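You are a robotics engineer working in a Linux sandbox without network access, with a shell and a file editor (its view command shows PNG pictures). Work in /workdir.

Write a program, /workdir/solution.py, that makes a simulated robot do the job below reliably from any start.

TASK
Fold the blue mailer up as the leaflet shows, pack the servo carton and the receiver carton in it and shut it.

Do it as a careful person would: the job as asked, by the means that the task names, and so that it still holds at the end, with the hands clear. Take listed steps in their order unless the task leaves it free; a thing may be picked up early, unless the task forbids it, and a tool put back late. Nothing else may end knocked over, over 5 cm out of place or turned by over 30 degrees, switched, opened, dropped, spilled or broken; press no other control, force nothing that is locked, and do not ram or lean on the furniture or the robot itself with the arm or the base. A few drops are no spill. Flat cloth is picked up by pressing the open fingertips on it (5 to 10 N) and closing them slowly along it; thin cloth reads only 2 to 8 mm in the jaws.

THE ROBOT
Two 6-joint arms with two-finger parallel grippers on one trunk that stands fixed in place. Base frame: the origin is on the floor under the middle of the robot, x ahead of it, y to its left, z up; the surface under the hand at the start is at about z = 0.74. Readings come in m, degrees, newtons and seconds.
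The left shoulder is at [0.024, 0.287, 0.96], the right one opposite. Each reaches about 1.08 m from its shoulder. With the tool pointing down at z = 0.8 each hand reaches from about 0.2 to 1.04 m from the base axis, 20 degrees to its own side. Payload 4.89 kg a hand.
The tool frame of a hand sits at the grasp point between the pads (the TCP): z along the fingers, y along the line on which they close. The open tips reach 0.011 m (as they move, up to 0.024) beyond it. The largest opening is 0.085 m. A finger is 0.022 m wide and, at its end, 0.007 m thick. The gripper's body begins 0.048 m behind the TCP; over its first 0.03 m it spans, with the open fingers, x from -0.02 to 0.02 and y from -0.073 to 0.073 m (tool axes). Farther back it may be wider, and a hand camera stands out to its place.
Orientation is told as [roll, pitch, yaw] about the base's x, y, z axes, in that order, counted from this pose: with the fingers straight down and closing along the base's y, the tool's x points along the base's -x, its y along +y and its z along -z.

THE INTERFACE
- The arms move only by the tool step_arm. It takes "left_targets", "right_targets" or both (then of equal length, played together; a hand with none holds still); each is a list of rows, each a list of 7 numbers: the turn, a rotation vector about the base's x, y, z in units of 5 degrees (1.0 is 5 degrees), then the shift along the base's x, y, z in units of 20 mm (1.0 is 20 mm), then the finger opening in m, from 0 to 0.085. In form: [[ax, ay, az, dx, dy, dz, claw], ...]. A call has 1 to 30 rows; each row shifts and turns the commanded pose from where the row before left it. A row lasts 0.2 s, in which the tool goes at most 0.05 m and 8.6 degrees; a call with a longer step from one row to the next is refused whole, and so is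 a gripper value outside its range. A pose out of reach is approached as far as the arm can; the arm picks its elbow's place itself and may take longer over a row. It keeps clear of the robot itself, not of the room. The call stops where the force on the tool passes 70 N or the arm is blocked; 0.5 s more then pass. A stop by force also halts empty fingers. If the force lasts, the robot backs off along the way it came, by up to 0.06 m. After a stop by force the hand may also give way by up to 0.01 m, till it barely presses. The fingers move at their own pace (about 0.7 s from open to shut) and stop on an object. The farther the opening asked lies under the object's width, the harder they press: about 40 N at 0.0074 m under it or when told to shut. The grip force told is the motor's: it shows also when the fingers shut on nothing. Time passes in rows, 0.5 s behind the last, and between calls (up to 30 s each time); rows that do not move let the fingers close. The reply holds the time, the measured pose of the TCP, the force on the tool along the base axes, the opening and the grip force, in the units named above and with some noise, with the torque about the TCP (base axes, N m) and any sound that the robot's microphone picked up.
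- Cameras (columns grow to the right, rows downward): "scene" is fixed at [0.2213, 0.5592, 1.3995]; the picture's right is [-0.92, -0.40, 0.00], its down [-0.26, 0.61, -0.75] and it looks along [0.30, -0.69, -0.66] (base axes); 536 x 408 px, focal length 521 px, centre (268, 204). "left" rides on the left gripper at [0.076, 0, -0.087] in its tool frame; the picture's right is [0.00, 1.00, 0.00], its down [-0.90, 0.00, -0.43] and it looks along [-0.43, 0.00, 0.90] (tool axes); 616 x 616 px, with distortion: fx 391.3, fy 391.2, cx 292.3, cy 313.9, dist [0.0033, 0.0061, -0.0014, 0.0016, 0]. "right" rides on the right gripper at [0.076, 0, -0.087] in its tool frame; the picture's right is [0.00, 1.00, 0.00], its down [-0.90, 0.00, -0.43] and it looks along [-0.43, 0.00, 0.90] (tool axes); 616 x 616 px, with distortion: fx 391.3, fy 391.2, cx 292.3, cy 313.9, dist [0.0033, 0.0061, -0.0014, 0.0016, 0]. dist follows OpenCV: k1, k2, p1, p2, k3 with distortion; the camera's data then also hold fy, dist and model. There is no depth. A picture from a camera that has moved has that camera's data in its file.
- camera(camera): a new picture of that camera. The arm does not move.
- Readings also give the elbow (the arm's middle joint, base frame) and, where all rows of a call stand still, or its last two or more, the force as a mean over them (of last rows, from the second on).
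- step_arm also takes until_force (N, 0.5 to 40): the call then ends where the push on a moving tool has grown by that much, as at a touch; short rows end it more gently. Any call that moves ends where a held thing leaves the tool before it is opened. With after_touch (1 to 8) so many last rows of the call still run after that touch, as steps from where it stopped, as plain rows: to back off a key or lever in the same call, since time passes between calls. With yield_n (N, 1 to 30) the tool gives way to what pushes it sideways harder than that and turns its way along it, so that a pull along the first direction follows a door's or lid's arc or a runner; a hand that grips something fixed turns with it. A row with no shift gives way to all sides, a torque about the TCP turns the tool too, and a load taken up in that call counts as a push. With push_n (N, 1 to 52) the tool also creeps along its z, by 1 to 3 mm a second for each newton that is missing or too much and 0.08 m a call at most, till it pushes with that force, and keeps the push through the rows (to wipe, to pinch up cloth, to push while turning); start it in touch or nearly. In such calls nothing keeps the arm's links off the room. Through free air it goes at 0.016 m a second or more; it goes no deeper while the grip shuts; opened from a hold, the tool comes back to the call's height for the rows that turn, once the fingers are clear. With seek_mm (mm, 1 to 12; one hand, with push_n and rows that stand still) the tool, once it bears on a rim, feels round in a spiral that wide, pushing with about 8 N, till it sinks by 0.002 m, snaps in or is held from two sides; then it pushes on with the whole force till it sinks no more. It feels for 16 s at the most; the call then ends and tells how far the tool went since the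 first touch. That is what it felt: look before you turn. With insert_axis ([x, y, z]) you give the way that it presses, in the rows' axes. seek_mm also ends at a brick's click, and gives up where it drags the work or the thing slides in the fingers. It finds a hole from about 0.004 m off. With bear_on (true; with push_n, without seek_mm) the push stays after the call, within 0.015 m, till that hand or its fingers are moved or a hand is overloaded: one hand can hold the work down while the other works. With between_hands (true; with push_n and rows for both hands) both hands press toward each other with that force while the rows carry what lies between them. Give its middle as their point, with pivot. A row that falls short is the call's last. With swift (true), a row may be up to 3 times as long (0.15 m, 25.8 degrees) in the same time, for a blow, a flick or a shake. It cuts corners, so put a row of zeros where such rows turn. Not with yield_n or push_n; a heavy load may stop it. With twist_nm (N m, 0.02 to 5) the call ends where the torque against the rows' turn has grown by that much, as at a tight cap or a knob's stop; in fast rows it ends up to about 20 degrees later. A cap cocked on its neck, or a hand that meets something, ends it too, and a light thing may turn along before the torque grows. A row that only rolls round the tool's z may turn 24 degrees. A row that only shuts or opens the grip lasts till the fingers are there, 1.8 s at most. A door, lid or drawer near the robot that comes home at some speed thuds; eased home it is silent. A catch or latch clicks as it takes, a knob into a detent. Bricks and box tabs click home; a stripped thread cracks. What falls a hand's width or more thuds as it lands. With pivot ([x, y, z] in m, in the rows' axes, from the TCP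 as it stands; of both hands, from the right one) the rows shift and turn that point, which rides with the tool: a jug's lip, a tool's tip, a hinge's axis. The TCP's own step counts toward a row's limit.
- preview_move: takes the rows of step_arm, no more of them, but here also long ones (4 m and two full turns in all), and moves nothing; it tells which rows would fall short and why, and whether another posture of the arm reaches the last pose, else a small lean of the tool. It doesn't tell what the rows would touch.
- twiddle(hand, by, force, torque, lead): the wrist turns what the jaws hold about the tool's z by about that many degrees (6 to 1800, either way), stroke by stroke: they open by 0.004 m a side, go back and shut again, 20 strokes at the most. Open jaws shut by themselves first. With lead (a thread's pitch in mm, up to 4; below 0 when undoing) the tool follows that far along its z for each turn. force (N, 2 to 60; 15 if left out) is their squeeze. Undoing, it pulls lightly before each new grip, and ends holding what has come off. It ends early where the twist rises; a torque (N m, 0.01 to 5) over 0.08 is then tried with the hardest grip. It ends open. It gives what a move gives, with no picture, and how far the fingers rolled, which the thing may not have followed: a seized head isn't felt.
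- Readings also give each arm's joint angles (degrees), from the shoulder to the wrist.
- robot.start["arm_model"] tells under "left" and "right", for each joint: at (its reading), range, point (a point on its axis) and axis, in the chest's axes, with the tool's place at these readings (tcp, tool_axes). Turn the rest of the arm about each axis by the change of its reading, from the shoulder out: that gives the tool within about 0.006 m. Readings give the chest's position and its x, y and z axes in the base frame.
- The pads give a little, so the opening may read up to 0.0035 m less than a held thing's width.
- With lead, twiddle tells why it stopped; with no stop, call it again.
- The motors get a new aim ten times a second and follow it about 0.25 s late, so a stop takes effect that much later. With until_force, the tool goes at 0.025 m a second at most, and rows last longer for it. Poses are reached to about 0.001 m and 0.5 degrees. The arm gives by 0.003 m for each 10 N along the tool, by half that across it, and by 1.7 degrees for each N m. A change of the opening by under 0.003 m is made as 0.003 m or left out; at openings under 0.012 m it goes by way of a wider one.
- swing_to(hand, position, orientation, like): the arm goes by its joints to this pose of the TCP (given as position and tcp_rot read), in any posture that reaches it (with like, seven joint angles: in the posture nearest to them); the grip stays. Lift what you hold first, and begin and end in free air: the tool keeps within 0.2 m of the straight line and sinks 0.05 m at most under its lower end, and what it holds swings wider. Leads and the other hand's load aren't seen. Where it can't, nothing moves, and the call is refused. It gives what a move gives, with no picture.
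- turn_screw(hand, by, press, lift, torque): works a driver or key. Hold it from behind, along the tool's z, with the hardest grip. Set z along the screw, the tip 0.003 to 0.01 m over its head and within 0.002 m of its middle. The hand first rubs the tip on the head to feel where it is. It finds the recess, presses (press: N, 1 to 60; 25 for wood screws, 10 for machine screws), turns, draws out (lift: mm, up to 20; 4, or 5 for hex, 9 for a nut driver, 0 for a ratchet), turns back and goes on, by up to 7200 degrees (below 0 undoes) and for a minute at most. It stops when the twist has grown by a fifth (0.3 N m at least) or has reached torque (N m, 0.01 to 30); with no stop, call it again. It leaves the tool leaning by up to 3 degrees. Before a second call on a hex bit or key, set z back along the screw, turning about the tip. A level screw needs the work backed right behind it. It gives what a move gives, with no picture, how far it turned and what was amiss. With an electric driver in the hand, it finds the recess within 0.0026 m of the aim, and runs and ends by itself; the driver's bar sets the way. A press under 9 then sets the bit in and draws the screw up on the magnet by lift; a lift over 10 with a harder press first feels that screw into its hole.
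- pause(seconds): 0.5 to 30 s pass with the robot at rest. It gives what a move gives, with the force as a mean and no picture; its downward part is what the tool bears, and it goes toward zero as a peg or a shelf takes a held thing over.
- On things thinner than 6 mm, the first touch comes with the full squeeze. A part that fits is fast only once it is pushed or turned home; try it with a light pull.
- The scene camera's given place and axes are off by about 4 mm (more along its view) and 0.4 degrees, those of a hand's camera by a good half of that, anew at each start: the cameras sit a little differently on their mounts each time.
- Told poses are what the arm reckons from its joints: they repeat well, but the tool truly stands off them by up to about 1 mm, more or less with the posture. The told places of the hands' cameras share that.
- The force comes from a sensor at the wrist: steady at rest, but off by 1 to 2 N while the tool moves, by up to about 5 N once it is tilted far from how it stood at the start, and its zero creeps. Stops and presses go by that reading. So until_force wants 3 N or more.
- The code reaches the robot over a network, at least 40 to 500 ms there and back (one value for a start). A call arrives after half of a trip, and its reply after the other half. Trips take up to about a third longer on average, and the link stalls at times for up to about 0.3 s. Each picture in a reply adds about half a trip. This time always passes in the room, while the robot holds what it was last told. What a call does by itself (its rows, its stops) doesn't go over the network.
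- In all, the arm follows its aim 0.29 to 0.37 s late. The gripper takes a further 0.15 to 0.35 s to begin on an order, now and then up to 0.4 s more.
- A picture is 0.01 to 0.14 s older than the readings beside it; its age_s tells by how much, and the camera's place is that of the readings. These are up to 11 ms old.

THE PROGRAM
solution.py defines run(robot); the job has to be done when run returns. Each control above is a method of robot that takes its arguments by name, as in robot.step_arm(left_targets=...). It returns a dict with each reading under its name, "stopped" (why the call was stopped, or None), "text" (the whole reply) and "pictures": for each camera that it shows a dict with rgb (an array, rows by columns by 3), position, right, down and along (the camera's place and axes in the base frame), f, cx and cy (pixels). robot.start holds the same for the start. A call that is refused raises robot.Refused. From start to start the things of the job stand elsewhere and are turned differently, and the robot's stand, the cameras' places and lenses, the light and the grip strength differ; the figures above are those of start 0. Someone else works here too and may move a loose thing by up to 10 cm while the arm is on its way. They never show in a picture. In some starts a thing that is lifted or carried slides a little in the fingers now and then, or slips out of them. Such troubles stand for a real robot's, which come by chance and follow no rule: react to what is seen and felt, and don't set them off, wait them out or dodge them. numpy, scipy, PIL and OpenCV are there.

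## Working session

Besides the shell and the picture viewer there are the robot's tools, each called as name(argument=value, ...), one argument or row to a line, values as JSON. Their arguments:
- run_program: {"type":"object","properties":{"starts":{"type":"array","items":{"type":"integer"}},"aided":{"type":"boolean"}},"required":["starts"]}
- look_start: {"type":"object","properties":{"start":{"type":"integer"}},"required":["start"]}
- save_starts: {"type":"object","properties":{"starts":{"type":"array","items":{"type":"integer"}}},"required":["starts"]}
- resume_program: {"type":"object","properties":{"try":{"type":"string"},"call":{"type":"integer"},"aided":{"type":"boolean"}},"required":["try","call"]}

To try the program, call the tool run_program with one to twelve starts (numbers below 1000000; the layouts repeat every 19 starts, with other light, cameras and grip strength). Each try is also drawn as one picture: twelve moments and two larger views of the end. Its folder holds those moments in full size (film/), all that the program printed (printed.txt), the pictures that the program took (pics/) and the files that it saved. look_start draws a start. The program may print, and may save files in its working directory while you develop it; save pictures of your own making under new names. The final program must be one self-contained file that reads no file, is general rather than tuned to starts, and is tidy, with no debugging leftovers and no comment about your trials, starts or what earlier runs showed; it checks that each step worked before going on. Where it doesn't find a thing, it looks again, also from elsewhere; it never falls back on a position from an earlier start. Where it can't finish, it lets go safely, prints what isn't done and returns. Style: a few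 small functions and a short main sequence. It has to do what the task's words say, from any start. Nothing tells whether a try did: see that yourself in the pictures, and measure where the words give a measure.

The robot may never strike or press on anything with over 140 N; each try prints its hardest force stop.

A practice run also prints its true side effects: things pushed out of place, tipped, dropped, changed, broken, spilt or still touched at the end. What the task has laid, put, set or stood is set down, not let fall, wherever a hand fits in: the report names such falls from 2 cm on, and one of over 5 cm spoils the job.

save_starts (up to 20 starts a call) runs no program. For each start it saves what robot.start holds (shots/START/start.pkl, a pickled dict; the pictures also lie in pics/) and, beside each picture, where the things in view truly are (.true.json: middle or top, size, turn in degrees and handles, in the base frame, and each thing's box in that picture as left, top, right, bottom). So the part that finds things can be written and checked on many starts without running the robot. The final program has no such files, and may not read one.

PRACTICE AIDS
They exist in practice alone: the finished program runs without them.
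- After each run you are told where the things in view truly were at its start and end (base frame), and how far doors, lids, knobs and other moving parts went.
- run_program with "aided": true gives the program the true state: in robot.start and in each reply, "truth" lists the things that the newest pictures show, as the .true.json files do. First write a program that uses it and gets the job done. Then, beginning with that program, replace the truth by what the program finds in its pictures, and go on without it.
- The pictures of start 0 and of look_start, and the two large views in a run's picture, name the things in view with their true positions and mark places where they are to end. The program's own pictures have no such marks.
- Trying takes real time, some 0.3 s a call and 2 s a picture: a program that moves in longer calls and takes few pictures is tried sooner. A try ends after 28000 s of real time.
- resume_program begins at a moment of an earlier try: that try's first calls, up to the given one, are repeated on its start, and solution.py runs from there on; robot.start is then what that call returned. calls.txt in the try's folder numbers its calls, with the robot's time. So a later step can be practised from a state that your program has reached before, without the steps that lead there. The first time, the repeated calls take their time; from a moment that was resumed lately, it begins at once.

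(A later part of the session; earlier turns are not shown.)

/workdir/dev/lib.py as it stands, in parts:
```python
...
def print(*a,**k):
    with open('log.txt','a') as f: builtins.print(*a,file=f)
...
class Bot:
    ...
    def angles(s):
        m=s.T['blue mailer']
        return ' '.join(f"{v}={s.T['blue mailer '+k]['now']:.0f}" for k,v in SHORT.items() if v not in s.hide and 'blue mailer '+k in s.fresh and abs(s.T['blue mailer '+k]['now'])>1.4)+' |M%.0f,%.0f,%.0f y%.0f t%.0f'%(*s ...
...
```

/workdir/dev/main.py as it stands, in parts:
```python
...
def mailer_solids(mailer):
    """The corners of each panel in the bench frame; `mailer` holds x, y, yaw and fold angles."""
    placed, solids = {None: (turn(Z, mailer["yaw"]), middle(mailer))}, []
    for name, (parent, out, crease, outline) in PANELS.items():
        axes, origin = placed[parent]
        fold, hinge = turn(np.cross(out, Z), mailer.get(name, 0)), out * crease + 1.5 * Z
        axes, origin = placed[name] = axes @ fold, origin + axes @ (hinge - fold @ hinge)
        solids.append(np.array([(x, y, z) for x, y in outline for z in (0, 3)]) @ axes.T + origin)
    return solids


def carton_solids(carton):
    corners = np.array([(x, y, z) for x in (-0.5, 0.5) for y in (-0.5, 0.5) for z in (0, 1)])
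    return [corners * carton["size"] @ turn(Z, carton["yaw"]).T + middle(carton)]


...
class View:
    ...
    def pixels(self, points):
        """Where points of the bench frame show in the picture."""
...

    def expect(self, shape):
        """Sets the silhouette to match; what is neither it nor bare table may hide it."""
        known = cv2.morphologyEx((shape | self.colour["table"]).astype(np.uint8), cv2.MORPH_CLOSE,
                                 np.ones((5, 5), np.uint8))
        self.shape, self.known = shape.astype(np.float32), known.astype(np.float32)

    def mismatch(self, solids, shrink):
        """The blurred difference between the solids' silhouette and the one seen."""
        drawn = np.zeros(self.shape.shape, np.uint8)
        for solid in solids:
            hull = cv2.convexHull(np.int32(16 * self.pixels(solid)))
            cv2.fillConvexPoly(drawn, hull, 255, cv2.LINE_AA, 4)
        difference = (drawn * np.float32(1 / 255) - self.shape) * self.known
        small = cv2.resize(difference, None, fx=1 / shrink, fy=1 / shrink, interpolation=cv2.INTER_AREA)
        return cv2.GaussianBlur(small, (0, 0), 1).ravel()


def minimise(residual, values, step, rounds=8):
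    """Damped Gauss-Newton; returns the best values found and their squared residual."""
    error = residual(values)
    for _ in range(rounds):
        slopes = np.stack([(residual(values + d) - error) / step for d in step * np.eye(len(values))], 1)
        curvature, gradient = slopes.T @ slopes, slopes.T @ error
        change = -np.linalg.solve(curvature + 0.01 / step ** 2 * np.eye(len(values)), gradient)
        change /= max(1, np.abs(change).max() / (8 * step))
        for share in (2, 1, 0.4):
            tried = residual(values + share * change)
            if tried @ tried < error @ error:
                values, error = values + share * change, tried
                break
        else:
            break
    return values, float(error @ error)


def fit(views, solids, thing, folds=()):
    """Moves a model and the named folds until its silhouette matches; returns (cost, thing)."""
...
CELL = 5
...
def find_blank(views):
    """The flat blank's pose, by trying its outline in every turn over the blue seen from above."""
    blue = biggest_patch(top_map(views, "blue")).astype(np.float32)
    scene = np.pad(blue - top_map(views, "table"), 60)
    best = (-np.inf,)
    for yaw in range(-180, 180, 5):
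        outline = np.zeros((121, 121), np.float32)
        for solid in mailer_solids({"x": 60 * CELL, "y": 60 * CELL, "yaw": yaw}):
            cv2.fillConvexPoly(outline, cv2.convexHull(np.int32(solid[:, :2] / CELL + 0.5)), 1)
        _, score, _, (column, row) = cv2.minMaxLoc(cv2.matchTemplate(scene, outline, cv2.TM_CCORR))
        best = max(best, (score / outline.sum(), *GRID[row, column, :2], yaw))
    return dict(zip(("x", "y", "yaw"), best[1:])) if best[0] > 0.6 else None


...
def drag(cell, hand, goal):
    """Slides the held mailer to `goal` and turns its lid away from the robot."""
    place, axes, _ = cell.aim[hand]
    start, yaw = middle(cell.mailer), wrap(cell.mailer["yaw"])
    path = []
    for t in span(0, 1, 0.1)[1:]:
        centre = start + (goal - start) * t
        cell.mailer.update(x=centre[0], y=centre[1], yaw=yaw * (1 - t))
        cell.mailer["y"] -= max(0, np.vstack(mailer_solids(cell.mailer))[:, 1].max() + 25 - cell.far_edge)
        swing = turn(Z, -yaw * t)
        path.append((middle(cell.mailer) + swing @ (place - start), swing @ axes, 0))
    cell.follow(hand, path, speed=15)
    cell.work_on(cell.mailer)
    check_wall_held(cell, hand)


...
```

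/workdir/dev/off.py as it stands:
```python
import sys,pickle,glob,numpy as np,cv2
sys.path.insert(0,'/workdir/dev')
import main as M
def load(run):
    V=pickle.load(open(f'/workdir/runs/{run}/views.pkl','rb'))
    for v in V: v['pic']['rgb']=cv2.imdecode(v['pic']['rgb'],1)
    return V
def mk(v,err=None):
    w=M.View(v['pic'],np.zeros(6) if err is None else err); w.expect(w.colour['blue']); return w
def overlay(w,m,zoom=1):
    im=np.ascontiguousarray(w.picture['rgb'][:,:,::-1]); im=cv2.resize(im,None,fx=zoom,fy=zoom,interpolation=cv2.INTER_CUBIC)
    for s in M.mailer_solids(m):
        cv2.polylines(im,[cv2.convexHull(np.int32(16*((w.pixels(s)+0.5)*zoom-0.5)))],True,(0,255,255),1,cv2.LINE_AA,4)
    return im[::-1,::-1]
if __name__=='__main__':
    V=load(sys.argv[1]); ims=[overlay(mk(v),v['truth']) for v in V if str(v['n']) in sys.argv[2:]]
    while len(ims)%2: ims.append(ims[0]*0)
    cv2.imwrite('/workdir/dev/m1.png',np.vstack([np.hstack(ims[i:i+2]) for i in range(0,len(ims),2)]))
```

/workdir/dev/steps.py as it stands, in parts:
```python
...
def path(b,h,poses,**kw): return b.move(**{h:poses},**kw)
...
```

View /workdir/dev/m1.png

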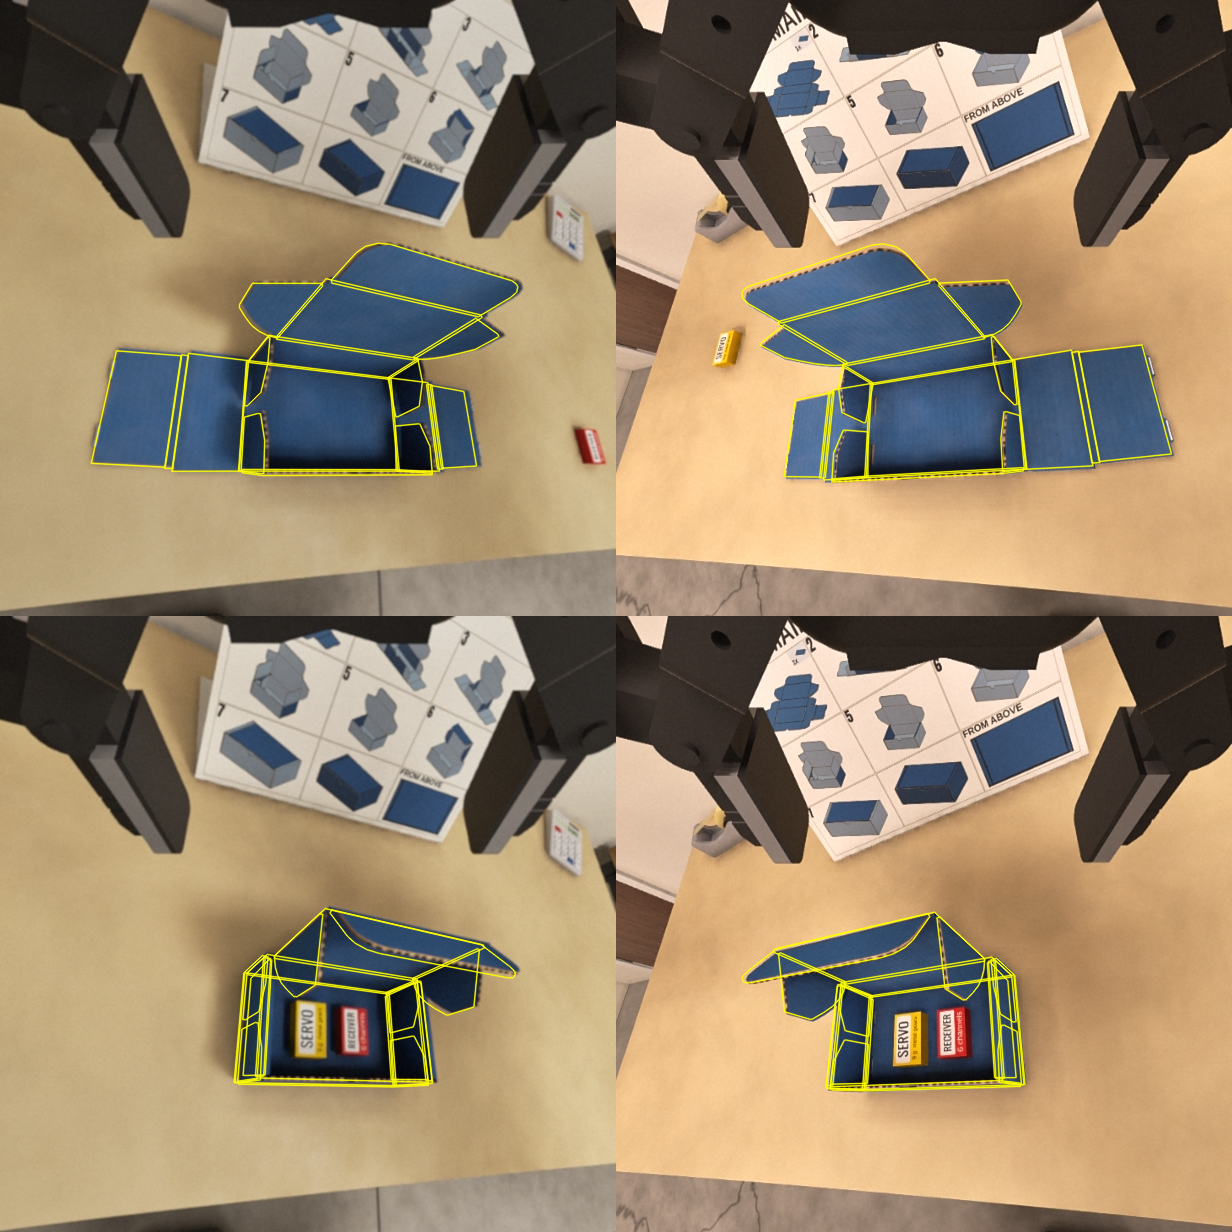

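```bash
cd /workdir; cat > dev/ed.py <<'E'
class Ed:
    def __init__(s,f='/workdir/dev/main.py'): s.f=f; s.s=open(f).read()
    def sub(s,old,new,n=1):
        assert s.s.count(old)==n,(s.s.count(old),old); s.s=s.s.replace(old,new)
    def block(s,start,end,new):
        i=s.s.index(start); j=s.s.index(end,i) if end else len(s.s); s.s=s.s[:i]+new+s.s[j:]
    def save(s): open(s.f,'w').write(s.s)
E
python - <<'E'
import sys; sys.path.insert(0,'dev')
from ed import Ed
e=Ed()
e.sub('''    """The corners of each panel in the bench frame; `mailer` holds x, y, yaw and fold angles."""''','''    """Both faces of each panel in the bench frame; `mailer` holds x, y, yaw and fold angles."""''')
e.sub("np.array([(x, y, z) for x, y in outline for z in (0, 3)])","np.array([[(x, y, z) for x, y in outline] for z in (0, 3)])")
e.sub("corners = np.array([(x, y, z) for x in (-0.5, 0.5) for y in (-0.5, 0.5) for z in (0, 1)])","corners = np.array([[(x, y, z) for x in (-0.5, 0.5) for y in (-0.5, 0.5) for z in (0, 1)]])")
e.block("    def expect(self, shape)","def minimise",'''    def expect(self, shape):
        """Sets the silhouette to match; what is neither it nor bare table may hide it."""
        self.shape = seamless(np.uint8(shape)).astype(np.float32)
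        self.known = seamless(np.uint8(shape | self.colour["table"])).astype(np.float32)

    def mismatch(self, solids, shrink):
        """The blurred difference between the silhouette of the solids' near faces and the one seen."""
        drawn = np.zeros(self.shape.shape, np.uint8)
        for faces in solids:
            near = faces[np.linalg.norm(faces[:, 0] - self.place, axis=1).argmin()]
            cv2.fillConvexPoly(drawn, cv2.convexHull(np.int32(16 * self.pixels(near))), 255, cv2.LINE_AA, 4)
        difference = (seamless(drawn) * np.float32(1 / 255) - self.shape) * self.known
        small = cv2.resize(difference, None, fx=1 / shrink, fy=1 / shrink, interpolation=cv2.INTER_AREA)
        return cv2.GaussianBlur(small, (0, 0), 1).ravel()


def seamless(mask):
    return cv2.morphologyEx(mask, cv2.MORPH_CLOSE, np.ones((7, 7), np.uint8))


''')
e.sub("np.int32(solid[:, :2] / CELL + 0.5)","np.int32(solid[0, :, :2] / CELL + 0.5)")
e.sub("np.vstack(mailer_solids(cell.mailer))[:, 1].max()","np.hstack(mailer_solids(cell.mailer))[..., 1].max()")
e.save()
e=Ed('dev/off.py'); e.sub("w.pixels(s)","w.pixels(s.reshape(-1,3))"); e.save()
E
cat > dev/cal.py <<'E'
from off import *
import time
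np.set_printoptions(suppress=True,precision=1)
def calibrate(groups,m,use):
    "groups: hand -> list of views"
    hands=list(groups); errs={h:groups[h][0].mount_error for h in hands}
    views=[g[i] for g in groups.values() for i in use]
    values=np.r_[m['x'],m['y'],m['yaw'],np.zeros(12)]
    for shrink in (7,3):
        def residual(v):
            for i,h in enumerate(hands): errs[h][:]=v[3+6*i:9+6*i]
            S=M.mailer_solids(dict(zip(('x','y','yaw'),v)))
            return np.concatenate([w.mismatch(S,shrink) for w in views]+[PRIOR*v[3:]/shrink])
        values,c=M.minimise(residual,values,0.5); residual(values)
    return values
PRIOR=0.6
def cal_run(V,use=(0,1,2,3)):
    errs={h:np.zeros(6) for h in M.SIDE}
    C=[v for v in V if 'calibrate' in v['who']]; T=C[-1]['truth']
    groups={h:[mk(v,errs[h]) for v in C if v['hand']==h] for h in M.SIDE}
    _,m=M.fit([g[0] for g in groups.values()],M.mailer_solids,{k:T[k]+2 for k in('x','y','yaw')})
    d=lambda m:np.array([m['x']-T['x'],m['y']-T['y'],m['yaw']-T['yaw']])
    before=[d(M.fit([g[0]],M.mailer_solids,m)[1]) for g in groups.values()]
    t=time.time(); v=calibrate(groups,m,use); t=time.time()-t
    after=[d(M.fit([g[0]],M.mailer_solids,m)[1]) for g in groups.values()]
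    return errs,before,after,v,t
if __name__=='__main__':
  for run in sys.argv[1:]:
    V=load(run)
    for use in ((0,1,2,3),(0,1,3)):
        errs,b,a,v,t=cal_run(V,use); print(run,use,'before',*b,'after',*a,v[3:],'%.0fs'%t)
E
cd dev; python cal.py 043_start1 045_start0 045_start4 045_start9 045_start16
```

```text
043_start1 (0, 1, 2, 3) before [ 0.1  1.1 -0.3] [ 2.2 -2.5 -0.6] after [ 0.2  0.4 -0.2] [ 1.5 -1.1 -0.2] [-1.2  2.  -0.4  2.7  1.6 -1.6 -1.5  1.4 -0.9 -0.6  4.1 -3.1] 3s
043_start1 (0, 1, 3) before [ 0.1  1.1 -0.3] [ 2.2 -2.5 -0.6] after [ 0.5  0.7 -0.3] [ 1.5 -0.7 -0.3] [ 0.5  1.3 -0.4  2.  -0.8 -1.2 -0.5  0.  -1.3 -2.5  2.9 -3.2] 3s
045_start0 (0, 1, 2, 3) before [ 1.1 -1.6 -0. ] [-1.6  1.5  0. ] after [0.1 0.4 0.3] [0.6 0.1 0.3] [ 1.8  1.4  3.1  0.7  0.5 -3.7 -1.8  0.6 -1.7  1.6  0.4 -2. ] 3s
045_start0 (0, 1, 3) before [ 1.1 -1.6 -0. ] [-1.6  1.5  0. ] after [0.2 0.  0.1] [-0.1  0.4  0. ] [ 2.1  1.3  3.1  1.1 -0.6 -1.6 -1.3  0.5 -1.5  1.2 -0.2  0.4] 2s
045_start4 (0, 1, 2, 3) before [1.2 2.2 0. ] [2.5 1.2 0.7] after [-0.3  0.7  0.1] [0.7 0.9 0.3] [ 1.4 -0.  -1.9  0.7 -0.1 -1.  -1.9 -3.4  2.7 -2.6  2.3  3.4] 2s
045_start4 (0, 1, 3) before [1.2 2.2 0. ] [2.5 1.2 0.7] after [-0.4  0.4  0.1] [0.8 1.  0.4] [ 2.   0.6 -2.2  1.5 -0.3 -2.8 -2.  -3.4  2.4 -2.8  3.   2. ] 2s
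045_start9 (0, 1, 2, 3) before [-0.7  0.6 -0.1] [ 3.1 -0.7  0. ] after [-1.   0.3  0.3] [ 0.2 -0.5  0.3] [ 1.4 -1.3 -0.5 -1.5 -0.3 -3.9 -0.3  1.2 -0.2  0.9  4.2 -1.8] 3s
045_start9 (0, 1, 3) before [-0.7  0.6 -0.1] [ 3.1 -0.7  0. ] after [-0.8  0.3  0.1] [-0.  -0.3  0.4] [ 1.1 -0.2 -0.4  0.1  0.  -4.8  0.1  0.9 -0.3  0.4  4.4 -2.6] 2s
045_start16 (0, 1, 2, 3) before [ 3.7  1.  -0.1] [ 1.1 -1.3  0.4] after [1.9 0.7 0.2] [-0.   0.7  0.5] [-1.5 -0.7  1.  -0.1  5.  -1.3 -2.1  2.3 -2.5 -1.   4.   0.4] 3s
045_start16 (0, 1, 3) before [ 3.7  1.  -0.1] [ 1.1 -1.3  0.4] after [ 2.2  1.1 -0. ] [-0.3  1.2  0. ] [-1.5 -2.2  0.9 -2.   3.8  2.2 -1.5  0.6 -3.1 -3.4  2.9  3.5] 2s
```

```bash
cd /workdir; ls; ls dev runs | head -120; wc -l dev/*.py
```

```text
dev
pics
runs
shots
solution.py
start0
dev:
__pycache__
cal.py
colour.py
ed.py
grip.py
harness.py
last.sh
lib.py
m.png
m1.png
m2.png
main.py
mont.py
off.py
rect.py
steps.py
summ.py
top.py

runs:
002_start3
003_start1
004_start1
005_start1
006_start14
007_start14
008_start1
009_start1
010_start1
011_start1
012_start1
013_start1
014_start1
015_start1
016_start1
017_start1
018_start1
019_start1
020_start1
021_start1
022_start1
023_start1
024_start1
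025_start1
026_start1
027_start1
028_start1
029_start1
030_start1
031_start1
032_start1
033_start1
034_start1
035_start1
036_start1
037_start1
038_start1
039_start1
040_start1
041_start1
042_start1
043_start1
044_start1
045_start0
045_start16
045_start4
045_start9
   31 dev/cal.py
   22 dev/colour.py
    7 dev/ed.py
   15 dev/grip.py
   98 dev/harness.py
   78 dev/lib.py
  961 dev/main.py
   17 dev/mont.py
   18 dev/off.py
   25 dev/rect.py
  294 dev/steps.py
    8 dev/summ.py
   15 dev/top.py
 1589 total
```

```bash
cd /workdir; sed -n 1,480p dev/main.py
```

```text
"""Folds the blue mailer from its flat blank, packs the two cartons and shuts it.

Lengths are in mm, angles in degrees, forces in N.  The bench frame has its origin
on the table top, x to the robot's right, y away from the robot and z up.  Paths are
written in the frame of the thing worked on; the mailer's y points toward its lid.
"""
import re

import cv2
import numpy as np
from scipy.spatial.transform import Rotation

X, Y, Z = np.eye(3)
BENCH = np.stack([-Y, X, Z], 1)            # the bench's axes in the robot's base frame
TABLE_TOP = 740 * Z
SIDE = {"left": -1, "right": 1}
OTHER = {"left": "right", "right": "left"}
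OPEN = 85
CARTONS = {"servo carton": ("yellow", (58, 36, 18)), "receiver carton": ("red", (52, 34, 17))}


class Trouble(Exception):
    """A step did not go as planned."""


# ---------------------------------------------------------------- geometry

def vec(*values):
    return np.array(values, float)


def unit(v):
    return v / np.linalg.norm(v)


def sin(angle):
    return np.sin(np.radians(angle))


def cos(angle):
    return np.cos(np.radians(angle))


def wrap(angle):
    return (angle + 180) % 360 - 180


def turn(axis, angle):
    return Rotation.from_rotvec(axis * angle, degrees=True).as_matrix()


def turn_between(before, after):
    return Rotation.from_matrix(after @ before.T).as_rotvec(degrees=True)


def span(first, last, step=4):
    return np.linspace(first, last, int(np.ceil(abs(last - first) / step)) + 1)


def pointing(way, camera):
    """Tool axes with the fingers along `way` and the hand's camera toward `camera`."""
    z = unit(way)
    x = unit(camera - z * (camera @ z))
    return np.stack([x, np.cross(z, x), z], 1)


def leaning(toward, tilt, camera=-Y):
    """Tool axes with the fingers down and the wrist tilted toward a level direction."""
    return pointing(-Z * cos(tilt) - unit(toward) * sin(tilt), camera)


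def upright(camera=-Y):
    return pointing(-Z, camera)


def tip_length(opening):
    """How far the fingertips reach beyond the TCP."""
    return np.sqrt(57.5 ** 2 - (opening / 2 - 5.5) ** 2) - 33


def tip_bulge(axes, way):
    """How far the shut fingertips stand out from their middle along `way`."""
    return max(way @ axes @ vec(x, y * half, -back) for x in (-11, 11) for y in (-1, 1)
               for half, back in ((6.5, 0), (12.5, 6)))


# ---------------------------------------------------------------- models of the things

def mailer_panels():
    """name: (panel it hangs on, way out from its crease, place of the crease, flat outline)."""
    def mirrored(*points):
        return [(s * x, y) for x, y in points for s in (-1, 1)]

    panels = {
        "base": (None, Y, 0, mirrored((98.2, -56.5), (98.2, 56.5))),
        "front": ("base", -Y, 56.5, mirrored((95, -56.5), (95, -119))),
        "back": ("base", Y, 56.5, mirrored((95, 56.5), (95, 119.3))),
        "lid": ("back", Y, 119.3, mirrored((87, 119.3), (87, 229.1))),
        "tuck": ("lid", Y, 229.1, mirrored((82, 229.1), (82, 268), (79.6, 277), (73, 283.6), (64, 286))),
    }
    ear = [(95, 58), (146.5, 58), (146.5, 101), (122, 116), (95, 117.5)]
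    wing = [(87, 122), (100, 125), (110, 131), (120, 140), (130, 153), (140, 168), (140, 203), (87, 222)]
    for side, s in SIDE.items():
        for name, parent, crease, outline in (
                ("front ear", "front", 95, [(x, -y) for x, y in ear]),
                ("back ear", "back", 95, ear),
                ("wing", "lid", 87, wing),
                ("outer", "base", 98.2, [(x, y) for x in (98.2, 161.3) for y in (-56.5, 56.5)]),
                ("top", side + " outer", 161.3, [(x, y) for x in (161.3, 168) for y in (-54, 54)]),
                ("inner", side + " top", 168, [(168, -53), (168, 53), (228, -50), (228, 50)])):
            panels[f"{side} {name}"] = (parent, s * X, crease, [(s * x, y) for x, y in outline])
    return panels


PANELS = mailer_panels()


def middle(thing):
    return vec(thing["x"], thing["y"], 0)


def mailer_solids(mailer):
    """Both faces of each panel in the bench frame; `mailer` holds x, y, yaw and fold angles."""
    placed, solids = {None: (turn(Z, mailer["yaw"]), middle(mailer))}, []
    for name, (parent, out, crease, outline) in PANELS.items():
        axes, origin = placed[parent]
        fold, hinge = turn(np.cross(out, Z), mailer.get(name, 0)), out * crease + 1.5 * Z
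        axes, origin = placed[name] = axes @ fold, origin + axes @ (hinge - fold @ hinge)
        solids.append(np.array([[(x, y, z) for x, y in outline] for z in (0, 3)]) @ axes.T + origin)
    return solids


def carton_solids(carton):
    corners = np.array([[(x, y, z) for x in (-0.5, 0.5) for y in (-0.5, 0.5) for z in (0, 1)]])
    return [corners * carton["size"] @ turn(Z, carton["yaw"]).T + middle(carton)]


# ---------------------------------------------------------------- seeing

class View:
    """A hand camera's picture, sorted by colour, with the camera's place in the bench frame."""

    def __init__(self, picture, mount_error):
        self.picture, self.mount_error = picture, mount_error
        self.place = BENCH.T @ (1000 * np.array(picture["position"]) - TABLE_TOP)
        self.axes = BENCH.T @ np.stack([picture[k] for k in ("right", "down", "along")], 1)
        rgb = cv2.GaussianBlur(np.asarray(picture["rgb"], np.float32), (0, 0), 0.7) + 4
        red, green, blue = np.log(rgb).transpose(2, 0, 1)
        warmth = red - blue
        self.colour = {"blue": warmth < -0.1, "yellow": (green - blue > 1.1) & (red - green < 0.5),
                       "red": red - green > 0.6}
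        tan = (warmth > 0.25) & (warmth < 1) & (red > 4.4)
        usual = np.median(warmth[tan]) if tan.any() else 0.45
        self.colour["table"] = (warmth > usual - 0.12) & (warmth < 1) & (red > 4.2)

    def pixels(self, points):
        """Where points of the bench frame show in the picture."""
        place = self.place + self.axes @ self.mount_error[:3]
        seen = (points - place) @ self.axes @ turn(self.mount_error[3:], 0.1)
        x, y = (seen[..., i] / np.maximum(seen[..., 2], 20) for i in (0, 1))
        x, y = np.clip(x, -3, 3), np.clip(y, -3, 3)
        k1, k2, p1, p2, _ = self.picture["dist"]
        r = np.minimum(x * x + y * y, 2)
        gain = 1 + k1 * r + k2 * r * r
        u = x * gain + 2 * p1 * x * y + p2 * (r + 2 * x * x)
        v = y * gain + 2 * p2 * x * y + p1 * (r + 2 * y * y)
        return np.stack([self.picture["f"] * u + self.picture["cx"],
                         self.picture["fy"] * v + self.picture["cy"]], -1)

    def sample(self, colour, points):
        """Whether each point of a grid shows in that colour."""
        where = self.pixels(points).astype(np.float32)
        return cv2.remap(self.colour[colour].astype(np.uint8), where, None, cv2.INTER_NEAREST) > 0

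    def expect(self, shape):
        """Sets the silhouette to match; what is neither it nor bare table may hide it."""
        self.shape = seamless(np.uint8(shape)).astype(np.float32)
        self.known = seamless(np.uint8(shape | self.colour["table"])).astype(np.float32)

    def mismatch(self, solids, shrink):
        """The blurred difference between the silhouette of the solids' near faces and the one seen."""
        drawn = np.zeros(self.shape.shape, np.uint8)
        for faces in solids:
            near = faces[np.linalg.norm(faces[:, 0] - self.place, axis=1).argmin()]
            cv2.fillConvexPoly(drawn, cv2.convexHull(np.int32(16 * self.pixels(near))), 255, cv2.LINE_AA, 4)
        difference = (seamless(drawn) * np.float32(1 / 255) - self.shape) * self.known
        small = cv2.resize(difference, None, fx=1 / shrink, fy=1 / shrink, interpolation=cv2.INTER_AREA)
        return cv2.GaussianBlur(small, (0, 0), 1).ravel()


def seamless(mask):
    return cv2.morphologyEx(mask, cv2.MORPH_CLOSE, np.ones((7, 7), np.uint8))


def minimise(residual, values, step, rounds=8):
    """Damped Gauss-Newton; returns the best values found and their squared residual."""
    error = residual(values)
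    for _ in range(rounds):
        slopes = np.stack([(residual(values + d) - error) / step for d in step * np.eye(len(values))], 1)
        curvature, gradient = slopes.T @ slopes, slopes.T @ error
        change = -np.linalg.solve(curvature + 0.01 / step ** 2 * np.eye(len(values)), gradient)
        change /= max(1, np.abs(change).max() / (8 * step))
        for share in (2, 1, 0.4):
            tried = residual(values + share * change)
            if tried @ tried < error @ error:
                values, error = values + share * change, tried
                break
        else:
            break
    return values, float(error @ error)


def fit(views, solids, thing, folds=()):
    """Moves a model and the named folds until its silhouette matches; returns (cost, thing)."""
    for shrink, free in ((14, ()), (7, folds), (4, folds)):
        names = ("x", "y", "yaw", *free)

        def residual(values):
            model = solids({**thing, **dict(zip(names, values))})
            return np.concatenate([view.mismatch(model, shrink) for view in views])

        values, cost = minimise(residual, np.array([thing.get(n, 0.0) for n in names]), shrink / 7)
        thing = {**thing, **dict(zip(names, values))}
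    return cost, thing


def agreement(views, solids):
    """The share of a model's unhidden silhouette that shows in the expected colour."""
    errors = np.concatenate([view.mismatch(solids, 2) for view in views])
    matched = sum(view.shape.sum() for view in views) / 4 + errors.clip(None, 0).sum()
    return matched / (matched + errors.clip(0).sum() + 10)


CELL = 5
GRID = np.stack(np.meshgrid(np.arange(-700, 700, CELL), np.arange(150, 1050, CELL), [0.0]), -1)[:, :, 0]


def top_map(views, colour, height=0):
    return np.any([view.sample(colour, GRID + height * Z) for view in views], 0).astype(np.uint8)


def biggest_patch(mask):
    count, labels, stats, _ = cv2.connectedComponentsWithStats(mask)
    return labels == 1 + np.argmax(stats[1:, cv2.CC_STAT_AREA]) if count > 1 else mask > 0


def grown(mask, by):
    return cv2.distanceTransform(np.uint8(mask == 0), cv2.DIST_L2, 5) * CELL <= by


def find_blank(views):
    """The flat blank's pose, by trying its outline in every turn over the blue seen from above."""
    blue = biggest_patch(top_map(views, "blue")).astype(np.float32)
    scene = np.pad(blue - top_map(views, "table"), 60)
    best = (-np.inf,)
    for yaw in range(-180, 180, 5):
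        outline = np.zeros((121, 121), np.float32)
        for solid in mailer_solids({"x": 60 * CELL, "y": 60 * CELL, "yaw": yaw}):
            cv2.fillConvexPoly(outline, cv2.convexHull(np.int32(solid[0, :, :2] / CELL + 0.5)), 1)
        _, score, _, (column, row) = cv2.minMaxLoc(cv2.matchTemplate(scene, outline, cv2.TM_CCORR))
        best = max(best, (score / outline.sum(), *GRID[row, column, :2], yaw))
    return dict(zip(("x", "y", "yaw"), best[1:])) if best[0] > 0.6 else None


def spot_carton(views, name):
    """The rough place of a carton, or None."""
    patch = biggest_patch(grown(top_map(views, CARTONS[name][0], 12), 10).astype(np.uint8))
    return GRID[patch].mean(0) if patch.sum() * CELL ** 2 > 2200 else None


def measure_carton(view, name):
    """The pose and size of a carton that shows whole in a near view, or None."""
    colour, (length, width, height) = CARTONS[name]
    spot = spot_carton([view], name)
    if spot is None:
        return None
    near = biggest_patch(cv2.dilate(view.colour[colour].astype(np.uint8), np.ones((15, 15), np.uint8)))
    shape = np.zeros(near.shape, np.uint8)
    cv2.fillConvexPoly(shape, cv2.convexHull(cv2.findNonZero(np.uint8(near & view.colour[colour]))), 1)
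    view.expect(shape > 0)
    view.known = np.maximum(view.known, view.colour["blue"])
    guesses = [{"x": spot[0], "y": spot[1], "yaw": yaw, "size": size} for yaw in (-60, 0, 60)
               for size in ((width, length, height), (height, length, width), (height, width, length))]
    _, carton = min((fit([view], carton_solids, guess) for guess in guesses), key=lambda f: f[0])
    carton["yaw"] = wrap(2 * carton["yaw"]) / 2
    return carton if agreement([view], carton_solids(carton)) > 0.8 else None


# ---------------------------------------------------------------- the robot

class Cell:
    """The two hands, and what is known of the bench.  A pose is (TCP, axes, opening)."""

    def __init__(self, robot):
        self.robot, self.reading = robot, robot.start
        self.aim = {hand: self.measured(hand, OPEN) for hand in SIDE}
        self.mount_error = {hand: np.zeros(6) for hand in SIDE}
        self.origin, self.axes = np.zeros(3), np.eye(3)
        self.mailer, self.cartons = None, {}
        self.free_table = self.near_edge = self.far_edge = None

    def work_on(self, thing):
        self.origin, self.axes = middle(thing), turn(Z, thing["yaw"])

    def measured(self, hand, opening):
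        axes = Rotation.from_euler("xyz", self.reading[hand + "_tcp_rot"], degrees=True).as_matrix()
        place = 1000 * np.array(self.reading[hand + "_position"]) - TABLE_TOP
        return BENCH.T @ place, BENCH.T @ axes @ np.diag([-1, 1, -1]), opening

    def force(self, hand):
        return self.axes.T @ BENCH.T @ self.reading[hand + "_ft_force"]

    def opening(self, hand):
        return 1000 * self.reading[hand + "_opening"]

    def pose(self, tip, axes, opening=0, tip_at=None):
        """The pose that puts the middle of the fingertips, as at opening `tip_at`, at `tip`."""
        axes = self.axes @ axes
        length = tip_length(opening if tip_at is None else tip_at)
        return self.origin + self.axes @ tip - axes[:, 2] * length, axes, opening

    def tip(self, hand):
        """The commanded place of the fingertips and the tool's axes, in the working frame."""
        place, axes, opening = self.aim[hand]
        return self.axes.T @ (place + axes[:, 2] * tip_length(opening) - self.origin), self.axes.T @ axes

    def view(self, hand):
        return View(self.robot.camera(camera=hand)["pictures"][hand], self.mount_error[hand])

    def pause(self, seconds):
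        self.reading = self.robot.pause(seconds=seconds)

    def send(self, tracks, **options):
        """Plays one call's worth of poses."""
        rows = {}
        for hand, track in tracks.items():
            rows[hand + "_targets"] = [
                [float(v) for v in (*BENCH @ turn_between(a[1], b[1]) / 5, *BENCH @ (b[0] - a[0]) / 20,
                                    b[2] / 1000)] for a, b in zip([self.aim[hand]] + track, track)]
        self.reading = self.robot.step_arm(**rows, **options)
        self.aim.update({hand: track[-1] for hand, track in tracks.items()})

    def tracks(self, paths, speed):
        """Cuts lists of poses into rows of at most `speed` and 7 degrees, the hands in step."""
        tracks = {hand: [self.aim[hand]] for hand in paths}
        for i in range(max(map(len, paths.values()))):
            legs = {hand: (tracks[hand][-1], path[min(i, len(path) - 1)]) for hand, path in paths.items()}
            rows = max(1, *(int(np.ceil(max(np.linalg.norm(b[0] - a[0]) / speed,
                                            np.linalg.norm(turn_between(a[1], b[1])) / 7)))
                            for a, b in legs.values()))
            for hand, (a, b) in legs.items():
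                tracks[hand] += [(a[0] + (b[0] - a[0]) * t, turn(turn_between(a[1], b[1]), t) @ a[1], b[2])
                                 for t in np.arange(1, rows + 1) / rows]
        return {hand: track[1:] for hand, track in tracks.items()}

    def move(self, paths, speed=30, resumes=3, **options):
        """Takes hands through lists of poses; True if the touch asked for ended the move.

        Any stop relaxes both hands.  When it was only card sliding out of the fingers, or a
        jolt to the hand that holds still, both take up their aims again and the move goes on.
        """
        tracks = self.tracks(paths, speed)
        while any(tracks.values()):
            self.send({hand: track[:30] for hand, track in tracks.items()}, **options)
            text, played = self.reading["text"], 30
            if self.reading["stopped"] or "out of reach" in text:
                wanted = self.aim
                self.aim = {hand: self.measured(hand, wanted[hand][2]) for hand in SIDE}
                stop = re.search(r"stopped in row (\d+)(.*)", text)
                harmless = stop and ("left the tool" in stop[2]
                                     or any(f"({hand} hand)" in stop[2] for hand in SIDE if hand not in paths))
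                if stop and not harmless and "until_force" in options:
                    return True
                if not (harmless and resumes):
                    raise Trouble(self.reading["stopped"] or "a pose is out of reach")
                played, resumes = int(stop[1]), resumes - 1
                wanted.update({hand: track[:played][-1] for hand, track in tracks.items()})
                self.move({hand: [pose] for hand, pose in wanted.items()}, 5, resumes)
            tracks = {hand: track[played:] for hand, track in tracks.items()}
        return False

    def follow(self, hand, poses, speed=30, **options):
        return self.move({hand: poses}, speed, **options)

    def go(self, hand, tips, axes=None, opening=None, speed=30, **options):
        axes = self.tip(hand)[1] if axes is None else axes
        opening = self.aim[hand][2] if opening is None else opening
        return self.follow(hand, [self.pose(tip, axes, opening) for tip in tips], speed, **options)

    def shift(self, hand, by, speed=30, **options):
        return self.go(hand, [self.tip(hand)[0] + by] * 2, speed=speed, **options)

    def jaws(self, hand, opening):
        self.follow(hand, [(*self.aim[hand][:2], opening)] * 2)


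def press(cell, hand, way, force, zero, stiffness, stride, steps=10):
    """Steps along `way` until the hand pushes with `force`; True if it does."""
    for _ in range(steps):
        missing = force + (cell.force(hand) - zero) @ way
        if abs(missing) < max(1.3, 0.1 * force):
            return True
        cell.shift(hand, way * np.clip(missing / stiffness, -stride, stride))
    return False


def hold_down(cell, hand, x, y, axes):
    """Pins the card to the table with the shut fingertips."""
    cell.go(hand, [vec(x, y, 110), vec(x, y, 14), vec(x, y, 14)], axes, 0)
    zero = cell.force(hand)
    cell.go(hand, [vec(x, y, -6)] * 2, speed=5)
    if not press(cell, hand, -Z, 35, zero, 2.6, 10, steps=4):
        raise Trouble("no firm hold on the card")


def beside(cell, hand, offset, axes, opening):
    """A pose on the hand's own side of the mailer, square to the bench."""
    tip = middle(cell.mailer) + offset * vec(SIDE[hand], 1, 1)
    return tip - axes[:, 2] * tip_length(opening), axes, opening


def stand_by(cell, hand):
    return beside(cell, hand, vec(280, -20, 220), upright(), cell.aim[hand][2])


def withdraw(cell, hands=SIDE):
    """Lifts the hands straight off the work and takes them to its sides."""
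    paths = {}
    for hand in hands:
        place, axes, opening = cell.aim[hand]
        rise = max(0, 150 - cell.tip(hand)[0][2])
        paths[hand] = [(place + rise * Z, axes, opening), stand_by(cell, hand)]
    cell.move(paths, speed=40)


def look(cell, hands=SIDE, expected=None):
    """Measures the mailer's pose anew, and the folds for which an angle is expected."""
    expected = expected or {}
    withdraw(cell, hands)
    for offset in (vec(170, 0, 330), vec(200, -50, 400)):
        cell.move({hand: [beside(cell, hand, offset, leaning(SIDE[hand] * X, 27), OPEN)] * 3
                   for hand in hands}, speed=40)
        views = [cell.view(hand) for hand in hands]
        for view in views:
            view.expect(view.colour["blue"])
        guesses = [cell.mailer] + [{**cell.mailer, **expected}] * bool(expected)
        _, found = min((fit(views, mailer_solids, guess, tuple(expected)) for guess in guesses),
                       key=lambda f: f[0])
        if agreement(views, mailer_solids(found)) > 0.85:
            break
    else:
        raise Trouble("the mailer is not to be seen")
    cell.move({hand: [stand_by(cell, hand)] for hand in hands}, speed=40)
    cell.mailer = found
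    cell.work_on(found)


# ---------------------------------------------------------------- the bench

def survey(cell):
    """Finds the blank, the cartons and the free table from high above."""
    views = []
    for x, y in ((250, 400), (250, 650), (120, 520), (400, 520)):
        cell.move({hand: [cell.pose(vec(s * x, y, 430), upright(), OPEN)] * 3 for hand, s in SIDE.items()}, 40)
        views += [cell.view(hand) for hand in SIDE]
        cell.mailer = find_blank(views)
        cell.cartons = {name: spot_carton(views, name) for name in CARTONS}
        if len(views) > 2 and cell.mailer and all(spot is not None for spot in cell.cartons.values()):
            break
    else:
        raise Trouble("the blank or a carton is not to be seen")
    covered = grown(biggest_patch(top_map(views, "blue")), 15)
    table = biggest_patch(cv2.morphologyEx(top_map(views, "table"), cv2.MORPH_OPEN, np.ones((3, 3), np.uint8)))
    cell.near_edge = GRID[np.argmax(table.sum(1) * CELL > 300), 0, 1]
    for spot in cell.cartons.values():
        covered |= np.linalg.norm(GRID - spot, axis=2) < 60
    cell.free_table = ~grown(~grown(table | covered, 10), 10) & (GRID[..., 1] >= cell.near_edge)
    ahead = ~cell.free_table & (np.abs(GRID[..., 0]) < 200) & (GRID[..., 1] > cell.near_edge + 150)
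    cell.far_edge = GRID[ahead, 1].min(initial=1000)
```

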